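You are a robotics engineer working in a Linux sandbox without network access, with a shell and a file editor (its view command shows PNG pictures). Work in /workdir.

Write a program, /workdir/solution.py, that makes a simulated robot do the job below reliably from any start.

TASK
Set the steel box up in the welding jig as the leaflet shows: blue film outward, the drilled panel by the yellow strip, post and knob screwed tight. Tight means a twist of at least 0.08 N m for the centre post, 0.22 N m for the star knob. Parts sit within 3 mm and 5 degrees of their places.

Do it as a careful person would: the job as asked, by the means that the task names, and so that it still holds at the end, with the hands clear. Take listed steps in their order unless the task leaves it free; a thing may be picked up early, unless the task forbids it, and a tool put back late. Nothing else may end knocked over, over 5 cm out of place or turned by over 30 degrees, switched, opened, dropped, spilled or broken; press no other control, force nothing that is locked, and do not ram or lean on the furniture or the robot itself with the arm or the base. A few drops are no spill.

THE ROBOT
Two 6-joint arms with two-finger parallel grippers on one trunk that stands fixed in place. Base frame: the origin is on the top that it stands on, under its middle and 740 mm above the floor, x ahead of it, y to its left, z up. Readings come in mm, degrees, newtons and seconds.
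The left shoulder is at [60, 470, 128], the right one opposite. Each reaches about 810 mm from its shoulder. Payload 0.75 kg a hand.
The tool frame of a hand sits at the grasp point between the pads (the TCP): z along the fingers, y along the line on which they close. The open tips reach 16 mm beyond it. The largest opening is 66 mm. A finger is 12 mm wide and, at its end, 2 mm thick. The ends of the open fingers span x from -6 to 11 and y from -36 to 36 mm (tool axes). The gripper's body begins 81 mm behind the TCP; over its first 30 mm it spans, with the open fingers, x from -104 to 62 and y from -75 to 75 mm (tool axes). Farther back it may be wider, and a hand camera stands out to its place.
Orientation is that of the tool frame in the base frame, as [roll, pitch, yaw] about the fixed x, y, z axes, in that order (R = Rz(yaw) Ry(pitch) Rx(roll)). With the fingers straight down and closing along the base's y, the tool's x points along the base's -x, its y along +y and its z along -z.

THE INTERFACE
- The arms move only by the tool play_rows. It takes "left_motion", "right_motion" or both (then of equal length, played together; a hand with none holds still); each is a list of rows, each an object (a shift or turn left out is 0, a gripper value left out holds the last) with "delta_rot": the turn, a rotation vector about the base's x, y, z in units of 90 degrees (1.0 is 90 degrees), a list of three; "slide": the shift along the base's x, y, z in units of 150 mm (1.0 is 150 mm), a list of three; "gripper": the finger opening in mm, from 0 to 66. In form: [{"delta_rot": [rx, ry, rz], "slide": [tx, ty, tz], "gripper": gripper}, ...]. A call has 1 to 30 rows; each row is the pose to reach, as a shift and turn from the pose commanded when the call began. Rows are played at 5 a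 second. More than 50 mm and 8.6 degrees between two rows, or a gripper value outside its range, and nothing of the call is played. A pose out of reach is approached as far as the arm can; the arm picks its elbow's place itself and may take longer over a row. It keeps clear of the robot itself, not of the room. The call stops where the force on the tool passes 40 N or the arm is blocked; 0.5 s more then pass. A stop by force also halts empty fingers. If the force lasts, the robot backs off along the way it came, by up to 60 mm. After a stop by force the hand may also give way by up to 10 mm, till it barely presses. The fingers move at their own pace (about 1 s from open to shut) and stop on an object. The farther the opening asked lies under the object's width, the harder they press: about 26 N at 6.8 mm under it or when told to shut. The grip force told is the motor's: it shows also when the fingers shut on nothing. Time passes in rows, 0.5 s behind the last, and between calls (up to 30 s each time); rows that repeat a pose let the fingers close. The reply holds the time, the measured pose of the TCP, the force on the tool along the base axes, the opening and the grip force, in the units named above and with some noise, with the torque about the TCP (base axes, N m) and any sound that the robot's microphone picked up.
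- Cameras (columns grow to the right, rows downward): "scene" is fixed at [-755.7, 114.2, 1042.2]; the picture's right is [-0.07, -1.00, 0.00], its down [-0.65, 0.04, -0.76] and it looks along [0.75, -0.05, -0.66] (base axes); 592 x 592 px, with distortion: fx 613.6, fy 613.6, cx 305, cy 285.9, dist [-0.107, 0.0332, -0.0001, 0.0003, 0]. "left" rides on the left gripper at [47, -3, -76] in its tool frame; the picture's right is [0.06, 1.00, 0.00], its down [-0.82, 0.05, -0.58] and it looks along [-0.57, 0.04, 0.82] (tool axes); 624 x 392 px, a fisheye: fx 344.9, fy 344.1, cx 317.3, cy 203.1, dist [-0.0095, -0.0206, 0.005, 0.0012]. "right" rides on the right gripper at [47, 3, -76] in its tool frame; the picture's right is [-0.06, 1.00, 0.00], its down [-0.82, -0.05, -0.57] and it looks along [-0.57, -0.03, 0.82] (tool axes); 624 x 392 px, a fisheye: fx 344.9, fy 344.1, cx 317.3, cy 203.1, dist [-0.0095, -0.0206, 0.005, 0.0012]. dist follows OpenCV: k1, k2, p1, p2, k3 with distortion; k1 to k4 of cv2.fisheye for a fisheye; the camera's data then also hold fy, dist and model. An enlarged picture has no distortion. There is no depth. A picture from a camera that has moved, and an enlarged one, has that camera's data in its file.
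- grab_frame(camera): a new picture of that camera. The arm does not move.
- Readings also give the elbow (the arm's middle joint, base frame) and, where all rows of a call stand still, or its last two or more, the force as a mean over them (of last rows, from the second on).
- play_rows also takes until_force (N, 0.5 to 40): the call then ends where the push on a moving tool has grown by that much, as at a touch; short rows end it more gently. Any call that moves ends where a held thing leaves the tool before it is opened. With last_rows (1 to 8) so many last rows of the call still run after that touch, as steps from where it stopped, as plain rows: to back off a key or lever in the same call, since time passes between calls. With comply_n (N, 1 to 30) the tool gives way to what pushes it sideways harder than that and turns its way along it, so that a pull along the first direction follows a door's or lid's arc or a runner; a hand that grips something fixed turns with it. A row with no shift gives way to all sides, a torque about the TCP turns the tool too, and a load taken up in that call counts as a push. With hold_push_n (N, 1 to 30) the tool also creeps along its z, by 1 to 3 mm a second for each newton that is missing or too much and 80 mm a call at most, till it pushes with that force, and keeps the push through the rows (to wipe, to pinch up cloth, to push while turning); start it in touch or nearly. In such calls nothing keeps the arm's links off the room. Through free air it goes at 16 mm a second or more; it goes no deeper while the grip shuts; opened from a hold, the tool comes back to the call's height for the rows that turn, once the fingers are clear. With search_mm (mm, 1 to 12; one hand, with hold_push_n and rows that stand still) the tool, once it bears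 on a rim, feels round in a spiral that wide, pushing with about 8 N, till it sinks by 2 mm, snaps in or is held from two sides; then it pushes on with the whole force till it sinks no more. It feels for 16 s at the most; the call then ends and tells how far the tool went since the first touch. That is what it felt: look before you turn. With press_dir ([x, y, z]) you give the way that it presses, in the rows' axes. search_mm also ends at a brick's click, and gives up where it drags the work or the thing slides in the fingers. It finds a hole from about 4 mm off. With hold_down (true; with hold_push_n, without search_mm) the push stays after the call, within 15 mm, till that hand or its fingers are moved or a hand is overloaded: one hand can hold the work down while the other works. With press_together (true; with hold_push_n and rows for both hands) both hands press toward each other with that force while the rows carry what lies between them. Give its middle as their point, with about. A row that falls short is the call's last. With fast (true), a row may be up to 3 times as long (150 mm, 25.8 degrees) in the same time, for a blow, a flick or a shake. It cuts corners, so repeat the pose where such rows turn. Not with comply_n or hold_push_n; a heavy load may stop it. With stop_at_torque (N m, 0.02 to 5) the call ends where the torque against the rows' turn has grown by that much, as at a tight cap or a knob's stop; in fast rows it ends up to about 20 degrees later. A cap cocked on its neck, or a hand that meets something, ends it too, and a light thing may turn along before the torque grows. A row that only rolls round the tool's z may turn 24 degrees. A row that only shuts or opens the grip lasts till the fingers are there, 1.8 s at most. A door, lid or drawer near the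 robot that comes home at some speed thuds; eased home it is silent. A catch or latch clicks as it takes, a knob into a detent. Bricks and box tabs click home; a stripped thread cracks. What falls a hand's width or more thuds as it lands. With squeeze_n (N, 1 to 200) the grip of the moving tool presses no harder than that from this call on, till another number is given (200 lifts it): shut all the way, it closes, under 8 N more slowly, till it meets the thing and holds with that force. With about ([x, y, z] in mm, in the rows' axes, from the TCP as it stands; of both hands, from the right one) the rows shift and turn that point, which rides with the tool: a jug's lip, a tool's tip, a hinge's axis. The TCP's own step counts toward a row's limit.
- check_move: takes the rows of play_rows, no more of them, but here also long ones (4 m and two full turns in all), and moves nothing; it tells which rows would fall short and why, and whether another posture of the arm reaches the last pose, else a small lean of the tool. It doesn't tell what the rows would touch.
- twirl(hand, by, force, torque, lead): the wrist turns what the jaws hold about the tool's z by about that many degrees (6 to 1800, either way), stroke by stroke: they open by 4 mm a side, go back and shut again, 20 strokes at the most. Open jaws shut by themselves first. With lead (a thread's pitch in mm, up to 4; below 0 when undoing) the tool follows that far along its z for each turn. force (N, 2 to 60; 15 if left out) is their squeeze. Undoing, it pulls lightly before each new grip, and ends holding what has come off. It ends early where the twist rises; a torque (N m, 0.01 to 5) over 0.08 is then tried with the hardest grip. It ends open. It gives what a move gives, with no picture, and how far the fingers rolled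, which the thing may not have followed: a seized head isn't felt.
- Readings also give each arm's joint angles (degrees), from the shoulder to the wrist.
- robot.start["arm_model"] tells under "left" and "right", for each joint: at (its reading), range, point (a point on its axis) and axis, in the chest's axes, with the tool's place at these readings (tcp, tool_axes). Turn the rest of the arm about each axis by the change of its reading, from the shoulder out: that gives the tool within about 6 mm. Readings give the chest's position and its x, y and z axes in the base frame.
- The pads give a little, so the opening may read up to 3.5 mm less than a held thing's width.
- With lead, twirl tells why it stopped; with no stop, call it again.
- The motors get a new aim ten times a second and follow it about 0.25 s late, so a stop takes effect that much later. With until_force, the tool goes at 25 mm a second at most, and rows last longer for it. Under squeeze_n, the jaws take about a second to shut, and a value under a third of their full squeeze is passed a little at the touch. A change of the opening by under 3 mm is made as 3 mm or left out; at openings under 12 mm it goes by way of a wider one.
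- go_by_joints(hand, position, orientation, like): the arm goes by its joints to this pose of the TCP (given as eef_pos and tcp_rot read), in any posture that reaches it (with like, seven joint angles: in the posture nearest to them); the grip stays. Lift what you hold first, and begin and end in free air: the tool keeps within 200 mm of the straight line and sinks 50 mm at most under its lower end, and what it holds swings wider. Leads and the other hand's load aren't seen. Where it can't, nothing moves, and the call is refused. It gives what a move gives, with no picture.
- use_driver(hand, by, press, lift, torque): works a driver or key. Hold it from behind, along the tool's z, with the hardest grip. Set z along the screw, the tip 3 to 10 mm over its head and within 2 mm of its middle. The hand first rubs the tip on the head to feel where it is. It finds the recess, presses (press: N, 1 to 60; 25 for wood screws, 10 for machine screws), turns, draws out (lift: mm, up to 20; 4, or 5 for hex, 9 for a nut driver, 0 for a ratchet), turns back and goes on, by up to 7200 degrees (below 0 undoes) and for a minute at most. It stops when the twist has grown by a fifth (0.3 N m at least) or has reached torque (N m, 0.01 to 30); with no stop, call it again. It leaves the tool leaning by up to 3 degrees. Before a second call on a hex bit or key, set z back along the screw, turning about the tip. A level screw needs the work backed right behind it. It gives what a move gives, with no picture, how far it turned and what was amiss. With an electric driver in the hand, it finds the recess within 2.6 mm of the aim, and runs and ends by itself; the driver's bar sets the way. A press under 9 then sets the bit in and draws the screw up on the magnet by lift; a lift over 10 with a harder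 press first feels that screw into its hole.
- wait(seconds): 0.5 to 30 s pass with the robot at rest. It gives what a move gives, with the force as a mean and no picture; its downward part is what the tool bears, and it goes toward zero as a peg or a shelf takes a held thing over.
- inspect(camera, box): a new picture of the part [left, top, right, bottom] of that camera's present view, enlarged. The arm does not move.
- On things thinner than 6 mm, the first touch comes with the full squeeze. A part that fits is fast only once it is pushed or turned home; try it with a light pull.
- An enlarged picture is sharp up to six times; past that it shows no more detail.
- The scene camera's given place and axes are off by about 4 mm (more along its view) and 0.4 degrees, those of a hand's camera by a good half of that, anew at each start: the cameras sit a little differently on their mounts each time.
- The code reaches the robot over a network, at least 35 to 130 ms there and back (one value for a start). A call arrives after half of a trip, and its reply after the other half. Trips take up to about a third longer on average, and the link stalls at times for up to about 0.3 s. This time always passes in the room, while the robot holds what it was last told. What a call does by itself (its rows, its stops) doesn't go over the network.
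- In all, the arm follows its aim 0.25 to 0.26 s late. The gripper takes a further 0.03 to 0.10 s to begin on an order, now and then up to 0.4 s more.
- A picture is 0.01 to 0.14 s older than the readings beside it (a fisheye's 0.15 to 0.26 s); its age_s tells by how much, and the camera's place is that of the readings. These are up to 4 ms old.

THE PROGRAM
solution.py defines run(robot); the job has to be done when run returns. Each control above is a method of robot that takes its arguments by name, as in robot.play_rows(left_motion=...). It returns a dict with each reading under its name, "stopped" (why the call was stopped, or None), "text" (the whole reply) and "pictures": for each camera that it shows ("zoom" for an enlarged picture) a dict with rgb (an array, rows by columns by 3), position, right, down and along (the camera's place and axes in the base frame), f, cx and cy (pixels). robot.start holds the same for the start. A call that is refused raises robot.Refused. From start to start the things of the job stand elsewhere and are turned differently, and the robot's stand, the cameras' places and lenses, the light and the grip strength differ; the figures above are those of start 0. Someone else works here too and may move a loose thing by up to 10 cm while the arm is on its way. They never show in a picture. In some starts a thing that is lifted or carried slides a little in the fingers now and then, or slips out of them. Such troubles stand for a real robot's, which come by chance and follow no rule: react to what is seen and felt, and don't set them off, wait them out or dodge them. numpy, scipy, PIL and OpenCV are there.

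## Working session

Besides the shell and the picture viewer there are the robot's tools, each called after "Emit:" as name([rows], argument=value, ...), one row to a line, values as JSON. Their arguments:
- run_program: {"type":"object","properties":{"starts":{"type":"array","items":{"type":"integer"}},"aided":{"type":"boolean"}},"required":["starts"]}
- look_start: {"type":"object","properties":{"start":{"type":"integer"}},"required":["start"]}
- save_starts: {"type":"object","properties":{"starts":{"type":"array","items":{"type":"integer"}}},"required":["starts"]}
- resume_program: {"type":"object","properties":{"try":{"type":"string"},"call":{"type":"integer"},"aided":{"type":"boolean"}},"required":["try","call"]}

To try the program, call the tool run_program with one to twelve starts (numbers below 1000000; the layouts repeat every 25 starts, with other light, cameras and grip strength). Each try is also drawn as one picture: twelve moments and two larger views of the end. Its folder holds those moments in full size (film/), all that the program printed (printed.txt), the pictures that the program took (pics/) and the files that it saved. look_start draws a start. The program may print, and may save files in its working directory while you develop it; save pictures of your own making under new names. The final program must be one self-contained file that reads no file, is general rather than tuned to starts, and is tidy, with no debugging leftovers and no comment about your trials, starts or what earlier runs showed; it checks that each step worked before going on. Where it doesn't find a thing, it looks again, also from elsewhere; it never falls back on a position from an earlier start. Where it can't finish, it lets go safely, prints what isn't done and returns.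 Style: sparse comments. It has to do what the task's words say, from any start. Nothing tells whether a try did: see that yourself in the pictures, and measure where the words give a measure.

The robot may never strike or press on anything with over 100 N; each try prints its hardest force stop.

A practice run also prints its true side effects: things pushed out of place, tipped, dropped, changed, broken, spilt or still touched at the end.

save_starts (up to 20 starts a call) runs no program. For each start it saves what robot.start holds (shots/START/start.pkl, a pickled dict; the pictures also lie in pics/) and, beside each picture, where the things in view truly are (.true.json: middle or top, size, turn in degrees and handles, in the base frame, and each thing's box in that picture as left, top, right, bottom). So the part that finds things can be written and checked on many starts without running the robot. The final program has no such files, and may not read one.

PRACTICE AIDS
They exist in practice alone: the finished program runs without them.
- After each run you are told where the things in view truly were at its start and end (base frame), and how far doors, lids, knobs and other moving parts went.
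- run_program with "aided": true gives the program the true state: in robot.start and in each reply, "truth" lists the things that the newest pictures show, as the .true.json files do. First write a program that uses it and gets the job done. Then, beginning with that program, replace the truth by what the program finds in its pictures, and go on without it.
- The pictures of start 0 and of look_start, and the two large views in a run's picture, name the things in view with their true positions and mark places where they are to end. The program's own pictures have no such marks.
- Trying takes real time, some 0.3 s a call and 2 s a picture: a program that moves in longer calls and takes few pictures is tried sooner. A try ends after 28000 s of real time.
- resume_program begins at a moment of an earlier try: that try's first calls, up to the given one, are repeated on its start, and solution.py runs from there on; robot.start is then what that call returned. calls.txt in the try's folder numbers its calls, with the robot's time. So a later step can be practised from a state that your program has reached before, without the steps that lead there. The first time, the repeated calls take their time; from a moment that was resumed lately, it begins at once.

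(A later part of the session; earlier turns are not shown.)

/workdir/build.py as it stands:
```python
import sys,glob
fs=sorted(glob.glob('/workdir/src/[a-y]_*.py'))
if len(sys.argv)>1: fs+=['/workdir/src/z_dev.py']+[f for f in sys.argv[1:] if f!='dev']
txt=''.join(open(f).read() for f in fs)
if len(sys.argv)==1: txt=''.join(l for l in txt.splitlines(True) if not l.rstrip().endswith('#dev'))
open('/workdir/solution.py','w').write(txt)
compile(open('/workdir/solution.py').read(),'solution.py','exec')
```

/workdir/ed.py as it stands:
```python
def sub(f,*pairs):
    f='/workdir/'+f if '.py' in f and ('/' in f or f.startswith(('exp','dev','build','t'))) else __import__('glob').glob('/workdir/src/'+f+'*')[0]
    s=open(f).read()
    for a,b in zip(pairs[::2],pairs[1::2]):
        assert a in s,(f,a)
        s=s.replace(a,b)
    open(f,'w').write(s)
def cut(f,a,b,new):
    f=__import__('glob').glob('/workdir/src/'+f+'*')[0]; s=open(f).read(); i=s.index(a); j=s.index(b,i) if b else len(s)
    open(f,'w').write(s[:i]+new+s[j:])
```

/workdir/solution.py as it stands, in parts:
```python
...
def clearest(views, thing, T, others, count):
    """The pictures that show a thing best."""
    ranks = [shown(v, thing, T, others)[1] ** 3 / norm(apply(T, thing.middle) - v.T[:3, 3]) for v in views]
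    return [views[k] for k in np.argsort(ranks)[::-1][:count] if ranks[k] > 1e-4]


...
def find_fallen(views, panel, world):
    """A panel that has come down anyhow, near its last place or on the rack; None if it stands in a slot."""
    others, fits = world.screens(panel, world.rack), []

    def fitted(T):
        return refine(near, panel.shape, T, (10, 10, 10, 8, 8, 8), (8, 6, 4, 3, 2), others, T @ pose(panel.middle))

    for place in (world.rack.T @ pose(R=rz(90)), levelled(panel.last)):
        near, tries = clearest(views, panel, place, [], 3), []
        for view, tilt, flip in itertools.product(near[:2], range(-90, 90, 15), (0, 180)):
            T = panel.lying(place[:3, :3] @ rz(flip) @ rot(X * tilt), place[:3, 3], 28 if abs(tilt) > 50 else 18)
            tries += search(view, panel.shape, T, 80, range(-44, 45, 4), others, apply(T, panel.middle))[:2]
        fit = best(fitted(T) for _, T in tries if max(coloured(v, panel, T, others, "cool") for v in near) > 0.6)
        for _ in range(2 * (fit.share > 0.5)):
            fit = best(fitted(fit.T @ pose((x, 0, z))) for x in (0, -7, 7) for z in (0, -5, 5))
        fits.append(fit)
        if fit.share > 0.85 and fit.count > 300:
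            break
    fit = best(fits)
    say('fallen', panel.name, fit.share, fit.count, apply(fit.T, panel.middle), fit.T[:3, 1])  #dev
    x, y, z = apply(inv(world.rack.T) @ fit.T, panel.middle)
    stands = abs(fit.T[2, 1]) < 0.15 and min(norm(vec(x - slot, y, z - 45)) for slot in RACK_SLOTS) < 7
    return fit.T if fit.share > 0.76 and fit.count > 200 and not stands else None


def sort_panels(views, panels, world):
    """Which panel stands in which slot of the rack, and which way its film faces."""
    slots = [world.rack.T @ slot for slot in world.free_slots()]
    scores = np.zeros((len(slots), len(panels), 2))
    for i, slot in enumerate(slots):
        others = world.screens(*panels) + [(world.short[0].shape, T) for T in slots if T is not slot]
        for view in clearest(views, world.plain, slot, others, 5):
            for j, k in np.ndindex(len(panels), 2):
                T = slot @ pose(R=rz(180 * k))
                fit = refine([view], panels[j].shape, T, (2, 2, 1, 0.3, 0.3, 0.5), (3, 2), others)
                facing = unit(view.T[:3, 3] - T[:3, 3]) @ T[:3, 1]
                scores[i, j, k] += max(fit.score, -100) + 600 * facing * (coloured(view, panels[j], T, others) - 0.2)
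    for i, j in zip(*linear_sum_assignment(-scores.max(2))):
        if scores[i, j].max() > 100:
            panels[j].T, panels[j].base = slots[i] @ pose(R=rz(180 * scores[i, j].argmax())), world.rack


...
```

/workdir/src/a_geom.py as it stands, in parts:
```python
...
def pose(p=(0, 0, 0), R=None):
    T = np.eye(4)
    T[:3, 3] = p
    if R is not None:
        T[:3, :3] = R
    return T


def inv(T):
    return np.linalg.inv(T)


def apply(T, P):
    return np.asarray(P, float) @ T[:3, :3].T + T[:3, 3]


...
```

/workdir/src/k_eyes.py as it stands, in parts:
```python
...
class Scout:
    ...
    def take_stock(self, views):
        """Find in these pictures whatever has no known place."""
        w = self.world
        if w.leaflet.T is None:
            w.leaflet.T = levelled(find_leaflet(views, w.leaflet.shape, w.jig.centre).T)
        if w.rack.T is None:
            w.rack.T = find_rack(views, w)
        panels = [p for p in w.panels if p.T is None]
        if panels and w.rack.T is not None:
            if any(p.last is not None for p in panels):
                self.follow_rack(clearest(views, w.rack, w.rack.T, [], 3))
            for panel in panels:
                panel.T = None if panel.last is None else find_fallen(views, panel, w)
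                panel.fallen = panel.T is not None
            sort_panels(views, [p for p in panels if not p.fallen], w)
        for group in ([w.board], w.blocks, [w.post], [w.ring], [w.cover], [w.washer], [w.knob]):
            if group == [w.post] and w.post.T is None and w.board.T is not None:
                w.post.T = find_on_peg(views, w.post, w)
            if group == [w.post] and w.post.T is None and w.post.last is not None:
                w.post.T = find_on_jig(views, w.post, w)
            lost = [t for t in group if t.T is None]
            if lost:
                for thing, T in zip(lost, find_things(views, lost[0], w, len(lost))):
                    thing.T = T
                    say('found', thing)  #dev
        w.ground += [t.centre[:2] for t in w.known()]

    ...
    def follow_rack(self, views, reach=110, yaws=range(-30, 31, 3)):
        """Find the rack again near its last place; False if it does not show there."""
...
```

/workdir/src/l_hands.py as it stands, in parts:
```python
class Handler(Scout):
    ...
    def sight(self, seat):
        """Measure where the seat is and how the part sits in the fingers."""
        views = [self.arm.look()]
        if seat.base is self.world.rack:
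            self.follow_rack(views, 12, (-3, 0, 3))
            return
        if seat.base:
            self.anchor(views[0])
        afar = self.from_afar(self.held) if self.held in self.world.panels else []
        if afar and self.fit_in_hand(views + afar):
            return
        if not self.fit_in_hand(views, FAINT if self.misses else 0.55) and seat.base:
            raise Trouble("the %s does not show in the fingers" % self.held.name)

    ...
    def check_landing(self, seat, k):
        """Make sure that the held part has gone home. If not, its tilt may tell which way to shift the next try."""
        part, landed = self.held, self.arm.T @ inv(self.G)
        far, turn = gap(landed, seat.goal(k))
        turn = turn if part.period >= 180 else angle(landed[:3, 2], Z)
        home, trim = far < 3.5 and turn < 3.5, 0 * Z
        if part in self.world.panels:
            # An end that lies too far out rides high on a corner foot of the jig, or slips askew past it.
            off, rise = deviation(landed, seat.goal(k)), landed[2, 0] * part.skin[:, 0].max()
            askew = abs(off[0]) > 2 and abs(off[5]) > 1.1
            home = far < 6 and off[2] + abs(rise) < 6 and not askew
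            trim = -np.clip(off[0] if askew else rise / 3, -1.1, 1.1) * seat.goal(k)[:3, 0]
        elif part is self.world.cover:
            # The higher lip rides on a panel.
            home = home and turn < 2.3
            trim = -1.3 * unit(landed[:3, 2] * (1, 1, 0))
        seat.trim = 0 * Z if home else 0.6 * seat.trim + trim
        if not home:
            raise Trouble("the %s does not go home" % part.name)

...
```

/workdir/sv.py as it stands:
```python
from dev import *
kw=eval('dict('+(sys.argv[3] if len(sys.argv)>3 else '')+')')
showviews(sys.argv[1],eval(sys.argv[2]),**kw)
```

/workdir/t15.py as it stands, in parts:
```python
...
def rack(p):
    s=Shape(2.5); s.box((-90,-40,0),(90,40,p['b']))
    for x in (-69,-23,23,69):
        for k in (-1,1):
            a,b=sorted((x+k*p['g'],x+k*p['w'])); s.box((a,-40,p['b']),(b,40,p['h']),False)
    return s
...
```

Emit:
resume_program(try="054_start151", call=421, aided=true)

```text
start 151: the program ran to its end; ended at 886 s after 184 calls; force stops 0; side effects: none; picture: runs/063_start151/film.png
truly, at the start (base frame, mm): slotted block middle [187.0, 156.0, 14.0], turned 118.0 degrees; drilled side panel middle [518.0, 503.0, 45.0], turned -38.0 degrees; slotted block middle [357.0, 157.0, 14.0], turned 110.0 degrees; short side panel middle [490.0, 466.0, 45.0], turned -38.0 degrees; slotted block middle [457.0, 232.0, 14.0], turned 146.0 degrees; long side panel middle [547.0, 539.0, 45.0], turned -38.0 degrees; slotted block middle [86.0, 54.0, 14.0], turned -88.0 degrees; short side panel middle [462.0, 430.0, 45.0], turned -38.0 degrees; purge ring middle [668.0, 338.0, 7.0], turned 56.0 degrees; top cover middle [254.0, -26.0, 15.0], turned 135.0 degrees; thrust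 washer middle [707.0, 671.0, 5.0], turned 132.0 degrees; centre post middle [696.0, 479.0, 70.0], turned -139.0 degrees; star knob middle [538.0, 365.0, 15.0], turned 174.0 degrees; panel rack middle [504.0, 484.0, 14.0], turned -128.0 degrees; peg board middle [639.0, 430.0, 12.0], turned -139.0 degrees
truly, at the end (base frame, mm): slotted block middle [253.0, 260.0, 30.0], turned -45.0 degrees; drilled side panel middle [279.0, 358.0, 56.0], turned -135.0 degrees; slotted block middle [359.0, 278.0, 30.0], turned 45.0 degrees; short side panel middle [489.0, 465.0, 45.0], turned -38.0 degrees; slotted block middle [270.0, 366.0, 30.0], turned -135.0 degrees; long side panel middle [351.0, 286.0, 56.0], turned 45.0 degrees; slotted block middle [376.0, 383.0, 30.0], turned 135.0 degrees; short side panel middle [459.0, 431.0, 45.0], turned 142.0 degrees; purge ring middle [315.0, 322.0, 23.0], turned -167.0 degrees; top cover middle [254.0, -26.0, 15.0], turned 135.0 degrees; thrust washer middle [707.0, 671.0, 5.0], turned 132.0 degrees; centre post middle [315.0, 322.0, 74.0], turned -94.0 degrees; star knob middle [538.0, 365.0, 15.0], turned 174.0 degrees; panel rack middle [505.0, 485.0, 14.0], turned -128.0 degrees; peg board middle [640.0, 430.0, 12.0], turned -139.0 degrees; leaflet middle [544.0, 93.0, 133.0], turned -135.0 degrees
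628 v1 DROPPED 0 short panel
639 v4   FOUND short panel(482,465,43.9 t0 y141) False [-23.0 0.0 45.0]
663 v5 DROPPED 1 short panel
674 v8   FOUND short panel(454,428,42.8 t1 y141) False [-69.0 0.0 45.0]
702 v9 DROPPED 2 short panel
713 v12   FOUND short panel(426,405,28.3 t91 y140) True [-104.8 5.7 33.4]
780 v19   FOUND short panel(458,425,48.3 t0 y-39) True [-68.9 -7.0 55.6]
823 v23   TROUBLE the short panel does not go home
839 v27   TROUBLE the short panel does not go home
863 v31   TROUBLE the short panel does not go home
868 v32 DONE
real 156 s, sim 886 s, cpu 49 s, peak 197 MB
```

```bash
cd /workdir; grep -n "DROPPED 2" runs/063_start151/say.txt; sed -n 52,125p runs/063_start151/say.txt | cut -c1-150;  python3 sv.py 063_start151 "[10,13,14,17,19,21]" "size=430,cols=3"
```

```text
50:702 v9 DROPPED 2 short panel
   TRUTH short side panel [434.0 406.0 28.0] y-39 t92
704 v10 go 1
707 v11 go 1
713 v12 rack 0.70 529 [0.9 1.4 -0.9 -0.1 -0.4 -0.5]
713 v12 fallen short panel 0.99 542 [426.2 405.0 28.3] [0.0 0.0 -1.0]
713 v12   FOUND short panel(426,405,28.3 t91 y140) True [-104.8 5.7 33.4]
713 v12 plan short panel(426,405,28.3 t91 y140) cost 9.8 width 2 opening 28 lean 53  [20.9 39.8 94.1 -40.6 83.9 -125.9]
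713 v12 go 2
731 v13 rack 0.81 105 [-0.8 -0.7 3.6 -0.2 -0.1 -0.4]
731 v13 review short panel(426,405,28.3 t91 y140) 1.00 44 [-0.5 -0.2 0.8 -0.7 0.1 -0.2]
735 v13 creep -0.71 1.22 [1.2 0.4 0.0 0.1 -0.5 0.7]
736 v13 creep 0.31 1.53 [-0.6 0.0 -0.6 -0.0 -0.5 0.1]
736 v13 at grip [-0.6 0.0 -0.6 -0.0 -0.5 0.1]
738 v13 gripped 9.40 [-0.9 1.2 -2.8 0.8 -0.5 -0.3]
742 v13 lifted [-0.1 0.7 0.9 -0.1 0.1 0.3] 1.30
742 v13 go 1
   HELD short side panel [462.0 427.0 143.0] y-39 t175
745 v14 rack 0.81 535 [0.1 -0.4 -2.9 0.1 -0.1 0.7]
   HELD short side panel [463.0 428.0 66.0] y-39 t175
756 v15 rack 0.67 371 [-0.1 -0.2 -0.1 -0.1 -0.6 -0.1]
756 v15 at gate 18 0 0 [-0.1 -0.2 -0.4 0.4 -0.3 0.0]
758 v15 creep -1.71 -0.06 [-0.3 1.6 1.2 0.9 -1.4 -0.1]
759 v15 creep 0.25 2.34 [-0.3 -0.3 -0.9 0.5 -0.7 -0.5]
760 v15 creep 5.83 8.90 [-3.6 1.1 -5.0 1.0 -0.4 -0.5]
   HELD short side panel [465.0 427.0 47.0] y-38 t178
760 v16 rack 0.65 333 [0.1 -0.1 -0.2 0.0 0.0 -0.1]
760 v16 landed 4.00 [3.6 1.4 4.1 -1.0 -0.3 0.6]
765 v16 go 1
   TRUTH short side panel [467.0 427.0 45.0] y-38 t180
771 v17 go 1
774 v18 go 1
780 v19 rack 0.84 710 [1.9 1.4 -2.5 -0.1 -0.3 -0.0]
780 v19 fallen short panel 0.79 531 [458.3 424.8 48.3] [0.6 0.8 0.0]
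780 v19   FOUND short panel(458,425,48.3 t0 y-39) True [-68.9 -7.0 55.6]
780 v19 plan short panel(458,425,48.3 t0 y-39) cost 0.9 width 2 opening 28 lean 0  [-6.7 24.9 88.7 0.5 64.4 32.0]
780 v19 go 1
795 v20 rack 0.71 443 [-1.9 -1.6 3.2 0.2 0.0 0.2]
795 v20 review short panel(458,425,48.3 t0 y-39) 0.92 69 [-1.9 0.4 -0.1 -0.0 0.1 0.3]
795 v20 review star knob(530,362,14.7 t56 y-50) 0.80 145 [0.5 0.1 -0.0 0.2 -0.3 -0.3]
799 v20 creep -0.79 0.95 [0.9 0.1 -0.0 -0.0 0.4 -0.1]
800 v20 creep -1.22 0.37 [-0.4 0.0 1.0 -0.2 -0.4 -0.1]
802 v20 at grip [-0.1 0.1 0.8 -0.1 -0.4 0.1]
804 v20 gripped 1.30 [-0.1 -0.1 0.8 -0.2 -0.4 -0.2]
807 v20 lifted [0.6 -0.5 1.8 -0.1 0.1 -0.2] 1.30
807 v20 go 1
   HELD short side panel [459.0 431.0 132.0] y141 t177
813 v21 rack 0.79 577 [0.4 1.4 -0.2 -0.0 -0.3 -0.2]
   HELD short side panel [458.0 432.0 58.0] y142 t177
818 v22 rack 0.70 453 [-0.2 -0.3 -0.8 -0.2 0.5 -0.1]
818 v22 at gate 18 0 0 [0.2 -0.1 -0.6 -0.7 0.4 -0.1]
820 v22 creep 2.24 2.30 [-1.0 1.2 -2.9 -0.5 0.1 -0.2]
821 v22 creep -0.74 -0.12 [1.0 -0.0 0.5 -0.9 -0.6 -0.2]
822 v22 creep 2.23 6.29 [-0.7 -0.0 -2.8 -0.9 -0.5 -0.2]
823 v22 creep 7.76 15.24 [-1.5 -0.2 -8.6 -0.9 -0.5 -0.2]
   HELD short side panel [459.0 432.0 45.0] y142 t178
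823 v23 rack 0.63 395 [0.2 -0.3 -1.1 0.0 0.1 -0.0]
823 v23 landed 7.60 [-0.8 -1.2 8.4 -0.6 -0.9 0.2]
823 v23   TROUBLE the short panel does not go home
824 v23 recover 1.40 True
   HELD short side panel [461.0 432.0 131.0] y142 t177
828 v24 in hand short panel 0.77 49 [-0.0 -0.1 0.0 0.0 -0.0 0.3]
828 v24 go 1
   HELD short side panel [458.0 432.0 130.0] y142 t177
829 v25 rack 0.75 498 [-0.2 0.3 1.4 0.2 -0.5 0.2]
   HELD short side panel [459.0 431.0 58.0] y142 t177
837 v26 rack 0.69 451 [0.1 -0.1 -0.9 -0.1 0.4 -0.1]
837 v26 at gate 18 0 0 [-0.2 0.2 -0.1 -0.5 0.3 -0.0]
838 v26 creep -1.87 -0.31 [0.8 -0.7 1.6 -0.8 -0.9 -0.1]
839 v26 creep 3.97 7.08 [0.6 -0.7 -4.1 -0.8 -0.9 -0.4]
   HELD short side panel [458.0 432.0 45.0] y142 t178
839 v27 rack 0.63 398 [0.3 -0.1 -0.4 -0.0 0.0 0.0]
839 v27 landed 8.80 [0.9 -0.2 9.2 -0.1 -1.3 0.3]
839 v27   TROUBLE the short panel does not go home
841 v27 recover 1.40 True
```

View /tmp/a.png

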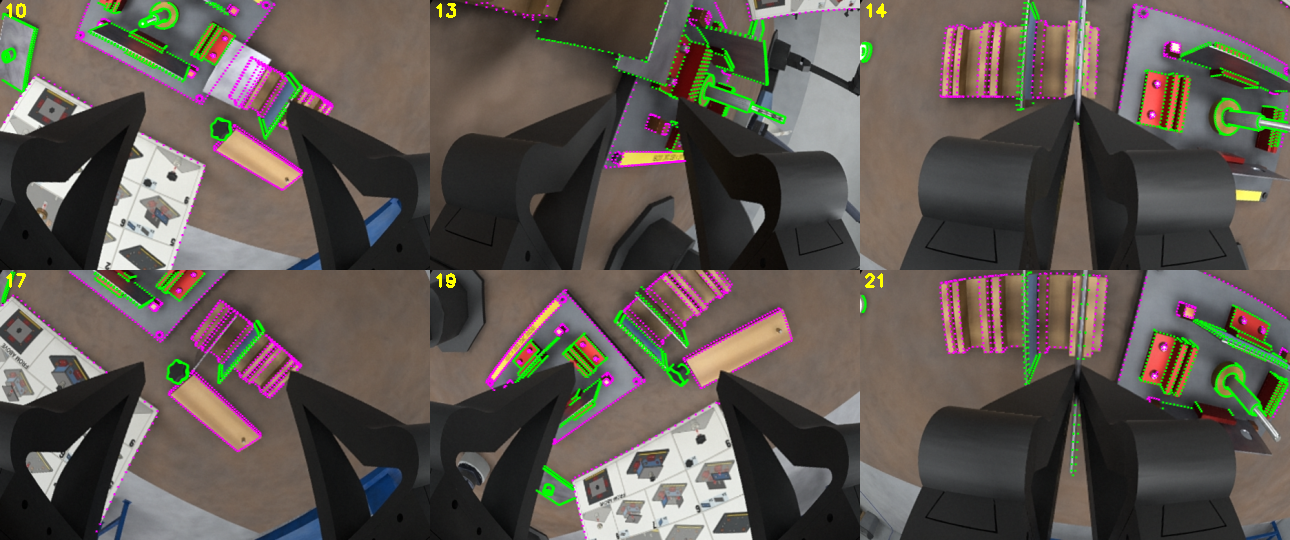

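```bash
cd /workdir; python3 - <<'E'
from ed import *
cut('h_find','''    x, y, z = apply(inv(world.rack.T) @ fit.T, panel.middle)''','''def sort_panels''','''    return fit.T if fit.share > 0.76 and fit.count > 200 else None


''')
sub('h_find','''"""A panel that has come down anyhow, near its last place or on the rack; None if it stands in a slot."""''','''"""The pose of a panel that may have come down anyhow, on the rack or near its last place; or None."""''')
cut('k_eyes','''            if any(p.last is not None for p in panels):''','''        for group in''','''            strayed = [p for p in panels if p.last is not None]
            if strayed:
                self.follow_rack(clearest(views, w.rack, w.rack.T, [], 3))
            sort_panels(views, panels, w)
            for panel in strayed:
                T = find_fallen(views, panel, w)
                if T is None:
                    continue
                off = 99 * Z if panel.T is None else apply(inv(panel.T) @ T, panel.middle) - panel.middle
                panel.fallen = abs(T[2, 1]) > 0.15 or (np.abs(off) > (15, 5, 12)).any()
                panel.T, panel.base = (T, None) if panel.fallen else (panel.T @ pose(X * off[0]), w.rack)
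''')
sub('l_hands','''        if part in self.world.panels:
            # An end''','''        if seat.base is self.world.rack:
            home = far < 12
        elif part in self.world.panels:
            # An end''')
E
python3 mkresume.py 054_start151 68 "$(sed 's/SEED/4/; s/TRIALS/8/' code_drop.txt)"
```

```text
call [['420', '612.0', 's', 'play_rows'], ['421', '612.1', 's', 'grab_frame'], ['422', '612.3', 's', 'inspect']]
```

Emit:
resume_program(try="054_start151", call=421, aided=true)

```text
start 151: the program ran to its end; ended at 1074 s after 305 calls; force stops 0; side effects: none; picture: runs/064_start151/film.png
truly, at the start (base frame, mm): slotted block middle [187.0, 156.0, 14.0], turned 118.0 degrees; drilled side panel middle [518.0, 503.0, 45.0], turned -38.0 degrees; slotted block middle [357.0, 157.0, 14.0], turned 110.0 degrees; short side panel middle [490.0, 466.0, 45.0], turned -38.0 degrees; slotted block middle [457.0, 232.0, 14.0], turned 146.0 degrees; long side panel middle [547.0, 539.0, 45.0], turned -38.0 degrees; slotted block middle [86.0, 54.0, 14.0], turned -88.0 degrees; short side panel middle [462.0, 430.0, 45.0], turned -38.0 degrees; purge ring middle [668.0, 338.0, 7.0], turned 56.0 degrees; top cover middle [254.0, -26.0, 15.0], turned 135.0 degrees; thrust washer middle [707.0, 671.0, 5.0], turned 132.0 degrees; centre post middle [696.0, 479.0, 70.0], turned -139.0 degrees; star knob middle [538.0, 365.0, 15.0], turned 174.0 degrees; panel rack middle [504.0, 484.0, 14.0], turned -128.0 degrees; peg board middle [639.0, 430.0, 12.0], turned -139.0 degrees
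truly, at the end (base frame, mm): slotted block middle [253.0, 260.0, 30.0], turned -45.0 degrees; drilled side panel middle [279.0, 358.0, 56.0], turned -135.0 degrees; slotted block middle [359.0, 278.0, 30.0], turned 45.0 degrees; short side panel middle [453.0, 433.0, 29.0], turned -44.0 degrees; slotted block middle [270.0, 366.0, 30.0], turned -135.0 degrees; long side panel middle [351.0, 286.0, 56.0], turned 45.0 degrees; slotted block middle [377.0, 383.0, 30.0], turned 135.0 degrees; short side panel middle [513.0, 508.0, 45.0], turned 142.0 degrees; purge ring middle [315.0, 322.0, 23.0], turned -167.0 degrees; top cover middle [254.0, -26.0, 15.0], turned 135.0 degrees; thrust washer middle [707.0, 671.0, 5.0], turned 132.0 degrees; centre post middle [315.0, 322.0, 74.0], turned -94.0 degrees; star knob middle [538.0, 365.0, 15.0], turned 174.0 degrees; panel rack middle [501.0, 491.0, 14.0], turned -128.0 degrees; peg board middle [640.0, 430.0, 12.0], turned -139.0 degrees
633 v1 DROPPED 0 short panel
680 v13   FOUND short panel(457,440,47.1 t25 y141) True [-57.7 4.8 49.2]
705 v14   TROUBLE the short panel does not come free
757 v26   FOUND short panel(451,429,52.6 t1 y142) True [-70.9 -1.2 56.4]
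827 v34   FOUND short panel(454,432,45.1 t8 y-38) True [-68.5 -3.0 47.9]
962 v55   FOUND short panel(483,468,44.6 t0 y142) True [-68.4 -5.1 49.9]
1070 v66 DONE
real 280 s, sim 1074 s, cpu 106 s, peak 243 MB
```

```bash
cd /workdir; ls; ls backups; cat runs/064_start151/say.txt | tail -80
```

```text
backups
build.py
calfit.py
code_drop.txt
code_panel.txt
dev.py
e1.py
e2.py
ed.py
exp1.py
exp2.py
exp3.py
exp4.py
exp5.py
exp6.py
exp7.py
exp_lib.py
explore_lib.py
hv.py
jigfit.py
jigobs2.pkl
lg.py
lint.py
mkresume.py
mont.py
mv.py
pics
resume_part.py
runs
shots
sights.pkl
solution.py
src
start0
sv.py
t1.py
t10.py
t100.py
t101.py
t11.py
t12.py
t13.py
t14.py
t15.py
t16.py
t17.py
t18.py
t19.py
t2.py
t20.py
t21.py
t22.py
t23.py
t24.py
t25.py
t26.py
t27.py
t28.py
t29.py
t3.py
t30.py
t31.py
t32.py
t33.py
t34.py
t35.py
t36.py
t37.py
t38.py
t39.py
t4.py
t40.py
t41.py
t42.py
t43.py
t44.py
t45.py
t46.py
t47.py
t48.py
t49.py
t5.py
t50.py
t51.py
t52.py
t53.py
t54.py
t55.py
t56.py
t57.py
t58.py
t59.py
t6.py
t60.py
t61.py
t62.py
t63.py
t64.py
t65.py
t66.py
t67.py
t68.py
t69.py
t7.py
t70.py
t71.py
t72.py
t73.py
t74.py
t75.py
t76.py
t77.py
t78.py
t79.py
t8.py
t80.py
t81.py
t82.py
t83.py
t84.py
t85.py
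t86.py
t87.py
t88.py
t89.py
t9.py
t90.py
t91.py
t92.py
t93.py
t94.py
t95.py
t96.py
t97.py
t98.py
t99.py
tab.py
01
02
03
04
05
06
07
08
09
10
11
12
13
14
15
16
17
final1.py
906 v49 rack 0.78 218 [0.3 -0.2 -0.7 -0.0 0.3 0.1]
906 v49 review short panel(458,443,46.2 t26 y142) 0.76 47 [0.4 0.1 0.2 -0.1 0.3 0.2]
908 v49 creep -1.68 1.02 [-0.6 -0.2 1.2 -0.4 -1.5 -0.0]
909 v49 creep -1.47 -0.27 [0.7 -0.1 0.8 -0.6 -0.2 0.2]
909 v49 at grip [0.7 -0.1 0.8 -0.6 -0.2 0.2]
915 v49 gripped 4.60 [1.6 0.5 1.9 -0.4 -0.2 0.2]
919 v49 lifted [2.0 0.2 1.4 0.1 -0.0 -0.1] 1.30
919 v49 go 1
   TRUTH short side panel [453.0 433.0 29.0] y-44 t90
   HELD short side panel [489.0 470.0 131.0] y-38 t2
   TRUTH panel rack [501.0 491.0 14.0] y-128 t0
920 v50 rack 0.43 129 [0.8 1.6 0.6 0.1 0.0 -0.4]
   HELD short side panel [490.0 470.0 57.0] y-38 t3
931 v51 rack 0.47 149 [0.6 0.9 0.4 0.0 0.2 -0.5]
938 v51 at gate 18 0 0 [0.4 -0.1 0.5 -0.1 -0.4 0.1]
940 v51 creep 0.51 1.77 [-1.2 -0.0 -0.2 -0.0 -0.8 -0.1]
941 v51 creep 1.05 4.76 [0.3 -2.2 -1.3 -0.4 -0.5 -0.4]
942 v51 creep 7.37 10.09 [-1.5 -1.9 -6.8 -0.2 -0.4 -0.6]
   HELD short side panel [491.0 470.0 45.0] y-38 t0
942 v52 rack 0.47 148 [0.5 1.0 -0.1 -0.0 0.4 -0.5]
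942 v52 landed 5.80 [0.0 -2.6 5.7 0.1 -0.4 0.6]
947 v52 go 1
   TRUTH short side panel [491.0 469.0 45.0] y-38 t0
952 v53 go 1
956 v54 go 1
962 v55 rack 0.63 470 [46.4 1.2 -3.6 -0.1 0.3 -0.2]
962 v55 fallen short panel 0.98 329 [483.4 467.6 44.6] [-0.6 -0.8 0.0]
962 v55   FOUND short panel(483,468,44.6 t0 y142) True [-68.4 -5.1 49.9]
962 v55 plan short panel(483,468,44.6 t0 y142) cost 3.7 width 2 opening 28 lean 0  [-2.9 34.2 75.3 0.3 68.9 -144.5]
962 v55 go 1
974 v56 rack 0.48 287 [0.4 0.1 3.4 0.2 0.2 -0.2]
974 v56 review short panel(483,468,44.6 t0 y142) 0.84 102 [-0.6 -1.7 -0.6 -0.8 0.1 0.2]
974 v56 plan short panel(485,468,44.0 t0 y142) cost 7.2 width 2 opening 28 lean 34  [14.3 41.3 69.8 -19.8 95.3 55.2]
974 v56 go 1
984 v57 rack 0.44 191 [0.5 -0.7 1.5 -0.1 -0.0 0.2]
984 v57 review short panel(485,468,44.0 t0 y142) 0.78 87 [0.4 1.9 0.3 0.6 0.0 0.1]
984 v57 review peg board(634,426,4.8 t0 y40) 0.93 64 [-0.8 1.0 0.7 -0.1 -0.0 0.8]
984 v57 review star knob(529,362,14.8 t56 y-49) 0.70 113 [2.0 -0.1 0.0 -0.4 -3.2 -2.2]
984 v57 plan short panel(483,467,44.3 t0 y142) cost 1.0 width 2 opening 28 lean 0  [0.1 28.4 84.4 0.4 65.5 -141.8]
984 v57 go 1
990 v58 rack 0.47 331 [0.3 -0.5 3.4 -0.0 0.2 -0.3]
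990 v58 review short panel(483,467,44.3 t0 y142) 0.56 42 [-0.0 0.0 0.0 -0.0 0.1 0.9]
990 v58 go 1
995 v59 go 1
999 v60 go 1
1004 v61 rack 0.64 466 [0.1 0.2 -0.4 -0.1 0.1 -0.1]
1004 v61 fallen short panel 0.96 329 [483.8 467.5 44.7] [0.6 0.8 -0.0]
1004 v61 plan short panel(484,468,44.7 t0 y-38) cost 3.7 width 2 opening 28 lean 0  [4.0 23.4 91.9 0.2 63.2 -137.6]
1004 v61 go 1
1017 v62 rack 0.47 169 [0.1 -1.1 3.9 0.0 0.1 -0.2]
1017 v62 review short panel(484,468,44.7 t0 y-38) 0.88 38 [1.3 0.3 -0.4 0.0 -0.1 0.1]
1017 v62 plan short panel(485,467,44.4 t1 y-38) cost 4.4 width 2 opening 28 lean 0  [-3.3 36.7 75.9 0.1 65.7 -144.9]
1017 v62 go 1
1019 v63 rack 0.51 249 [0.1 -0.0 3.6 0.2 0.2 -0.1]
1019 v63 review short panel(485,467,44.4 t1 y-38) 0.76 127 [-1.5 0.4 -0.6 0.4 0.5 -0.1]
1019 v63 review star knob(530,361,14.7 t56 y-53) 0.86 59 [-1.0 0.2 -0.5 -0.2 0.1 0.1]
1022 v63 creep -2.10 0.71 [-0.3 -0.2 1.6 -0.1 -1.1 0.3]
1023 v63 creep -2.34 1.24 [0.8 -0.3 1.5 -0.0 -0.3 0.3]
1026 v63 at grip [-0.1 -0.1 -0.2 -0.0 0.2 0.2]
1027 v63 gripped 1.30 [0.8 0.2 0.3 0.1 -0.2 0.1]
1030 v63 lifted [1.4 -0.4 3.3 -0.0 -0.4 -0.0] 1.30
1030 v63 go 1
   HELD short side panel [514.0 508.0 134.0] y142 t1
1036 v64 rack 0.41 254 [-0.0 -0.9 2.3 0.1 0.1 0.2]
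   HELD short side panel [513.0 510.0 62.0] y142 t1
1046 v65 rack 0.40 158 [-0.1 -0.2 3.2 0.0 0.1 0.8]
1055 v65 at gate 18 0 0 [0.5 -0.2 -0.4 0.3 -0.2 -0.3]
1056 v65 creep 3.59 1.61 [-1.5 -0.1 -3.8 0.3 -0.2 -0.4]
1057 v65 creep 2.19 1.02 [-1.5 -0.2 -2.5 0.4 -0.3 -0.4]
1058 v65 creep 2.38 0.89 [-1.4 -0.2 -2.3 0.4 -0.3 -0.4]
1059 v65 creep 1.93 0.85 [-1.3 -0.2 -2.2 0.4 -0.3 -0.4]
1060 v65 creep 1.46 0.85 [-1.0 -0.2 -2.0 0.4 -0.4 -0.4]
1062 v65 creep 1.55 1.26 [-0.9 -0.2 -1.6 0.4 -0.4 -0.4]
1063 v65 creep 2.67 2.16 [-1.8 0.1 -3.3 0.5 -0.5 -0.4]
1064 v65 creep -0.03 -0.17 [-0.4 -1.0 -0.8 0.2 -1.1 -0.3]
1065 v65 creep 5.06 8.74 [-0.8 -0.5 -4.3 0.3 -0.2 -0.4]
   HELD short side panel [514.0 510.0 45.0] y142 t1
1065 v66 rack 0.44 152 [-0.2 -1.2 3.3 -0.1 -0.0 0.4]
1065 v66 landed 3.30 [-0.3 -0.9 3.3 0.4 -0.0 0.4]
1070 v66 DONE
```

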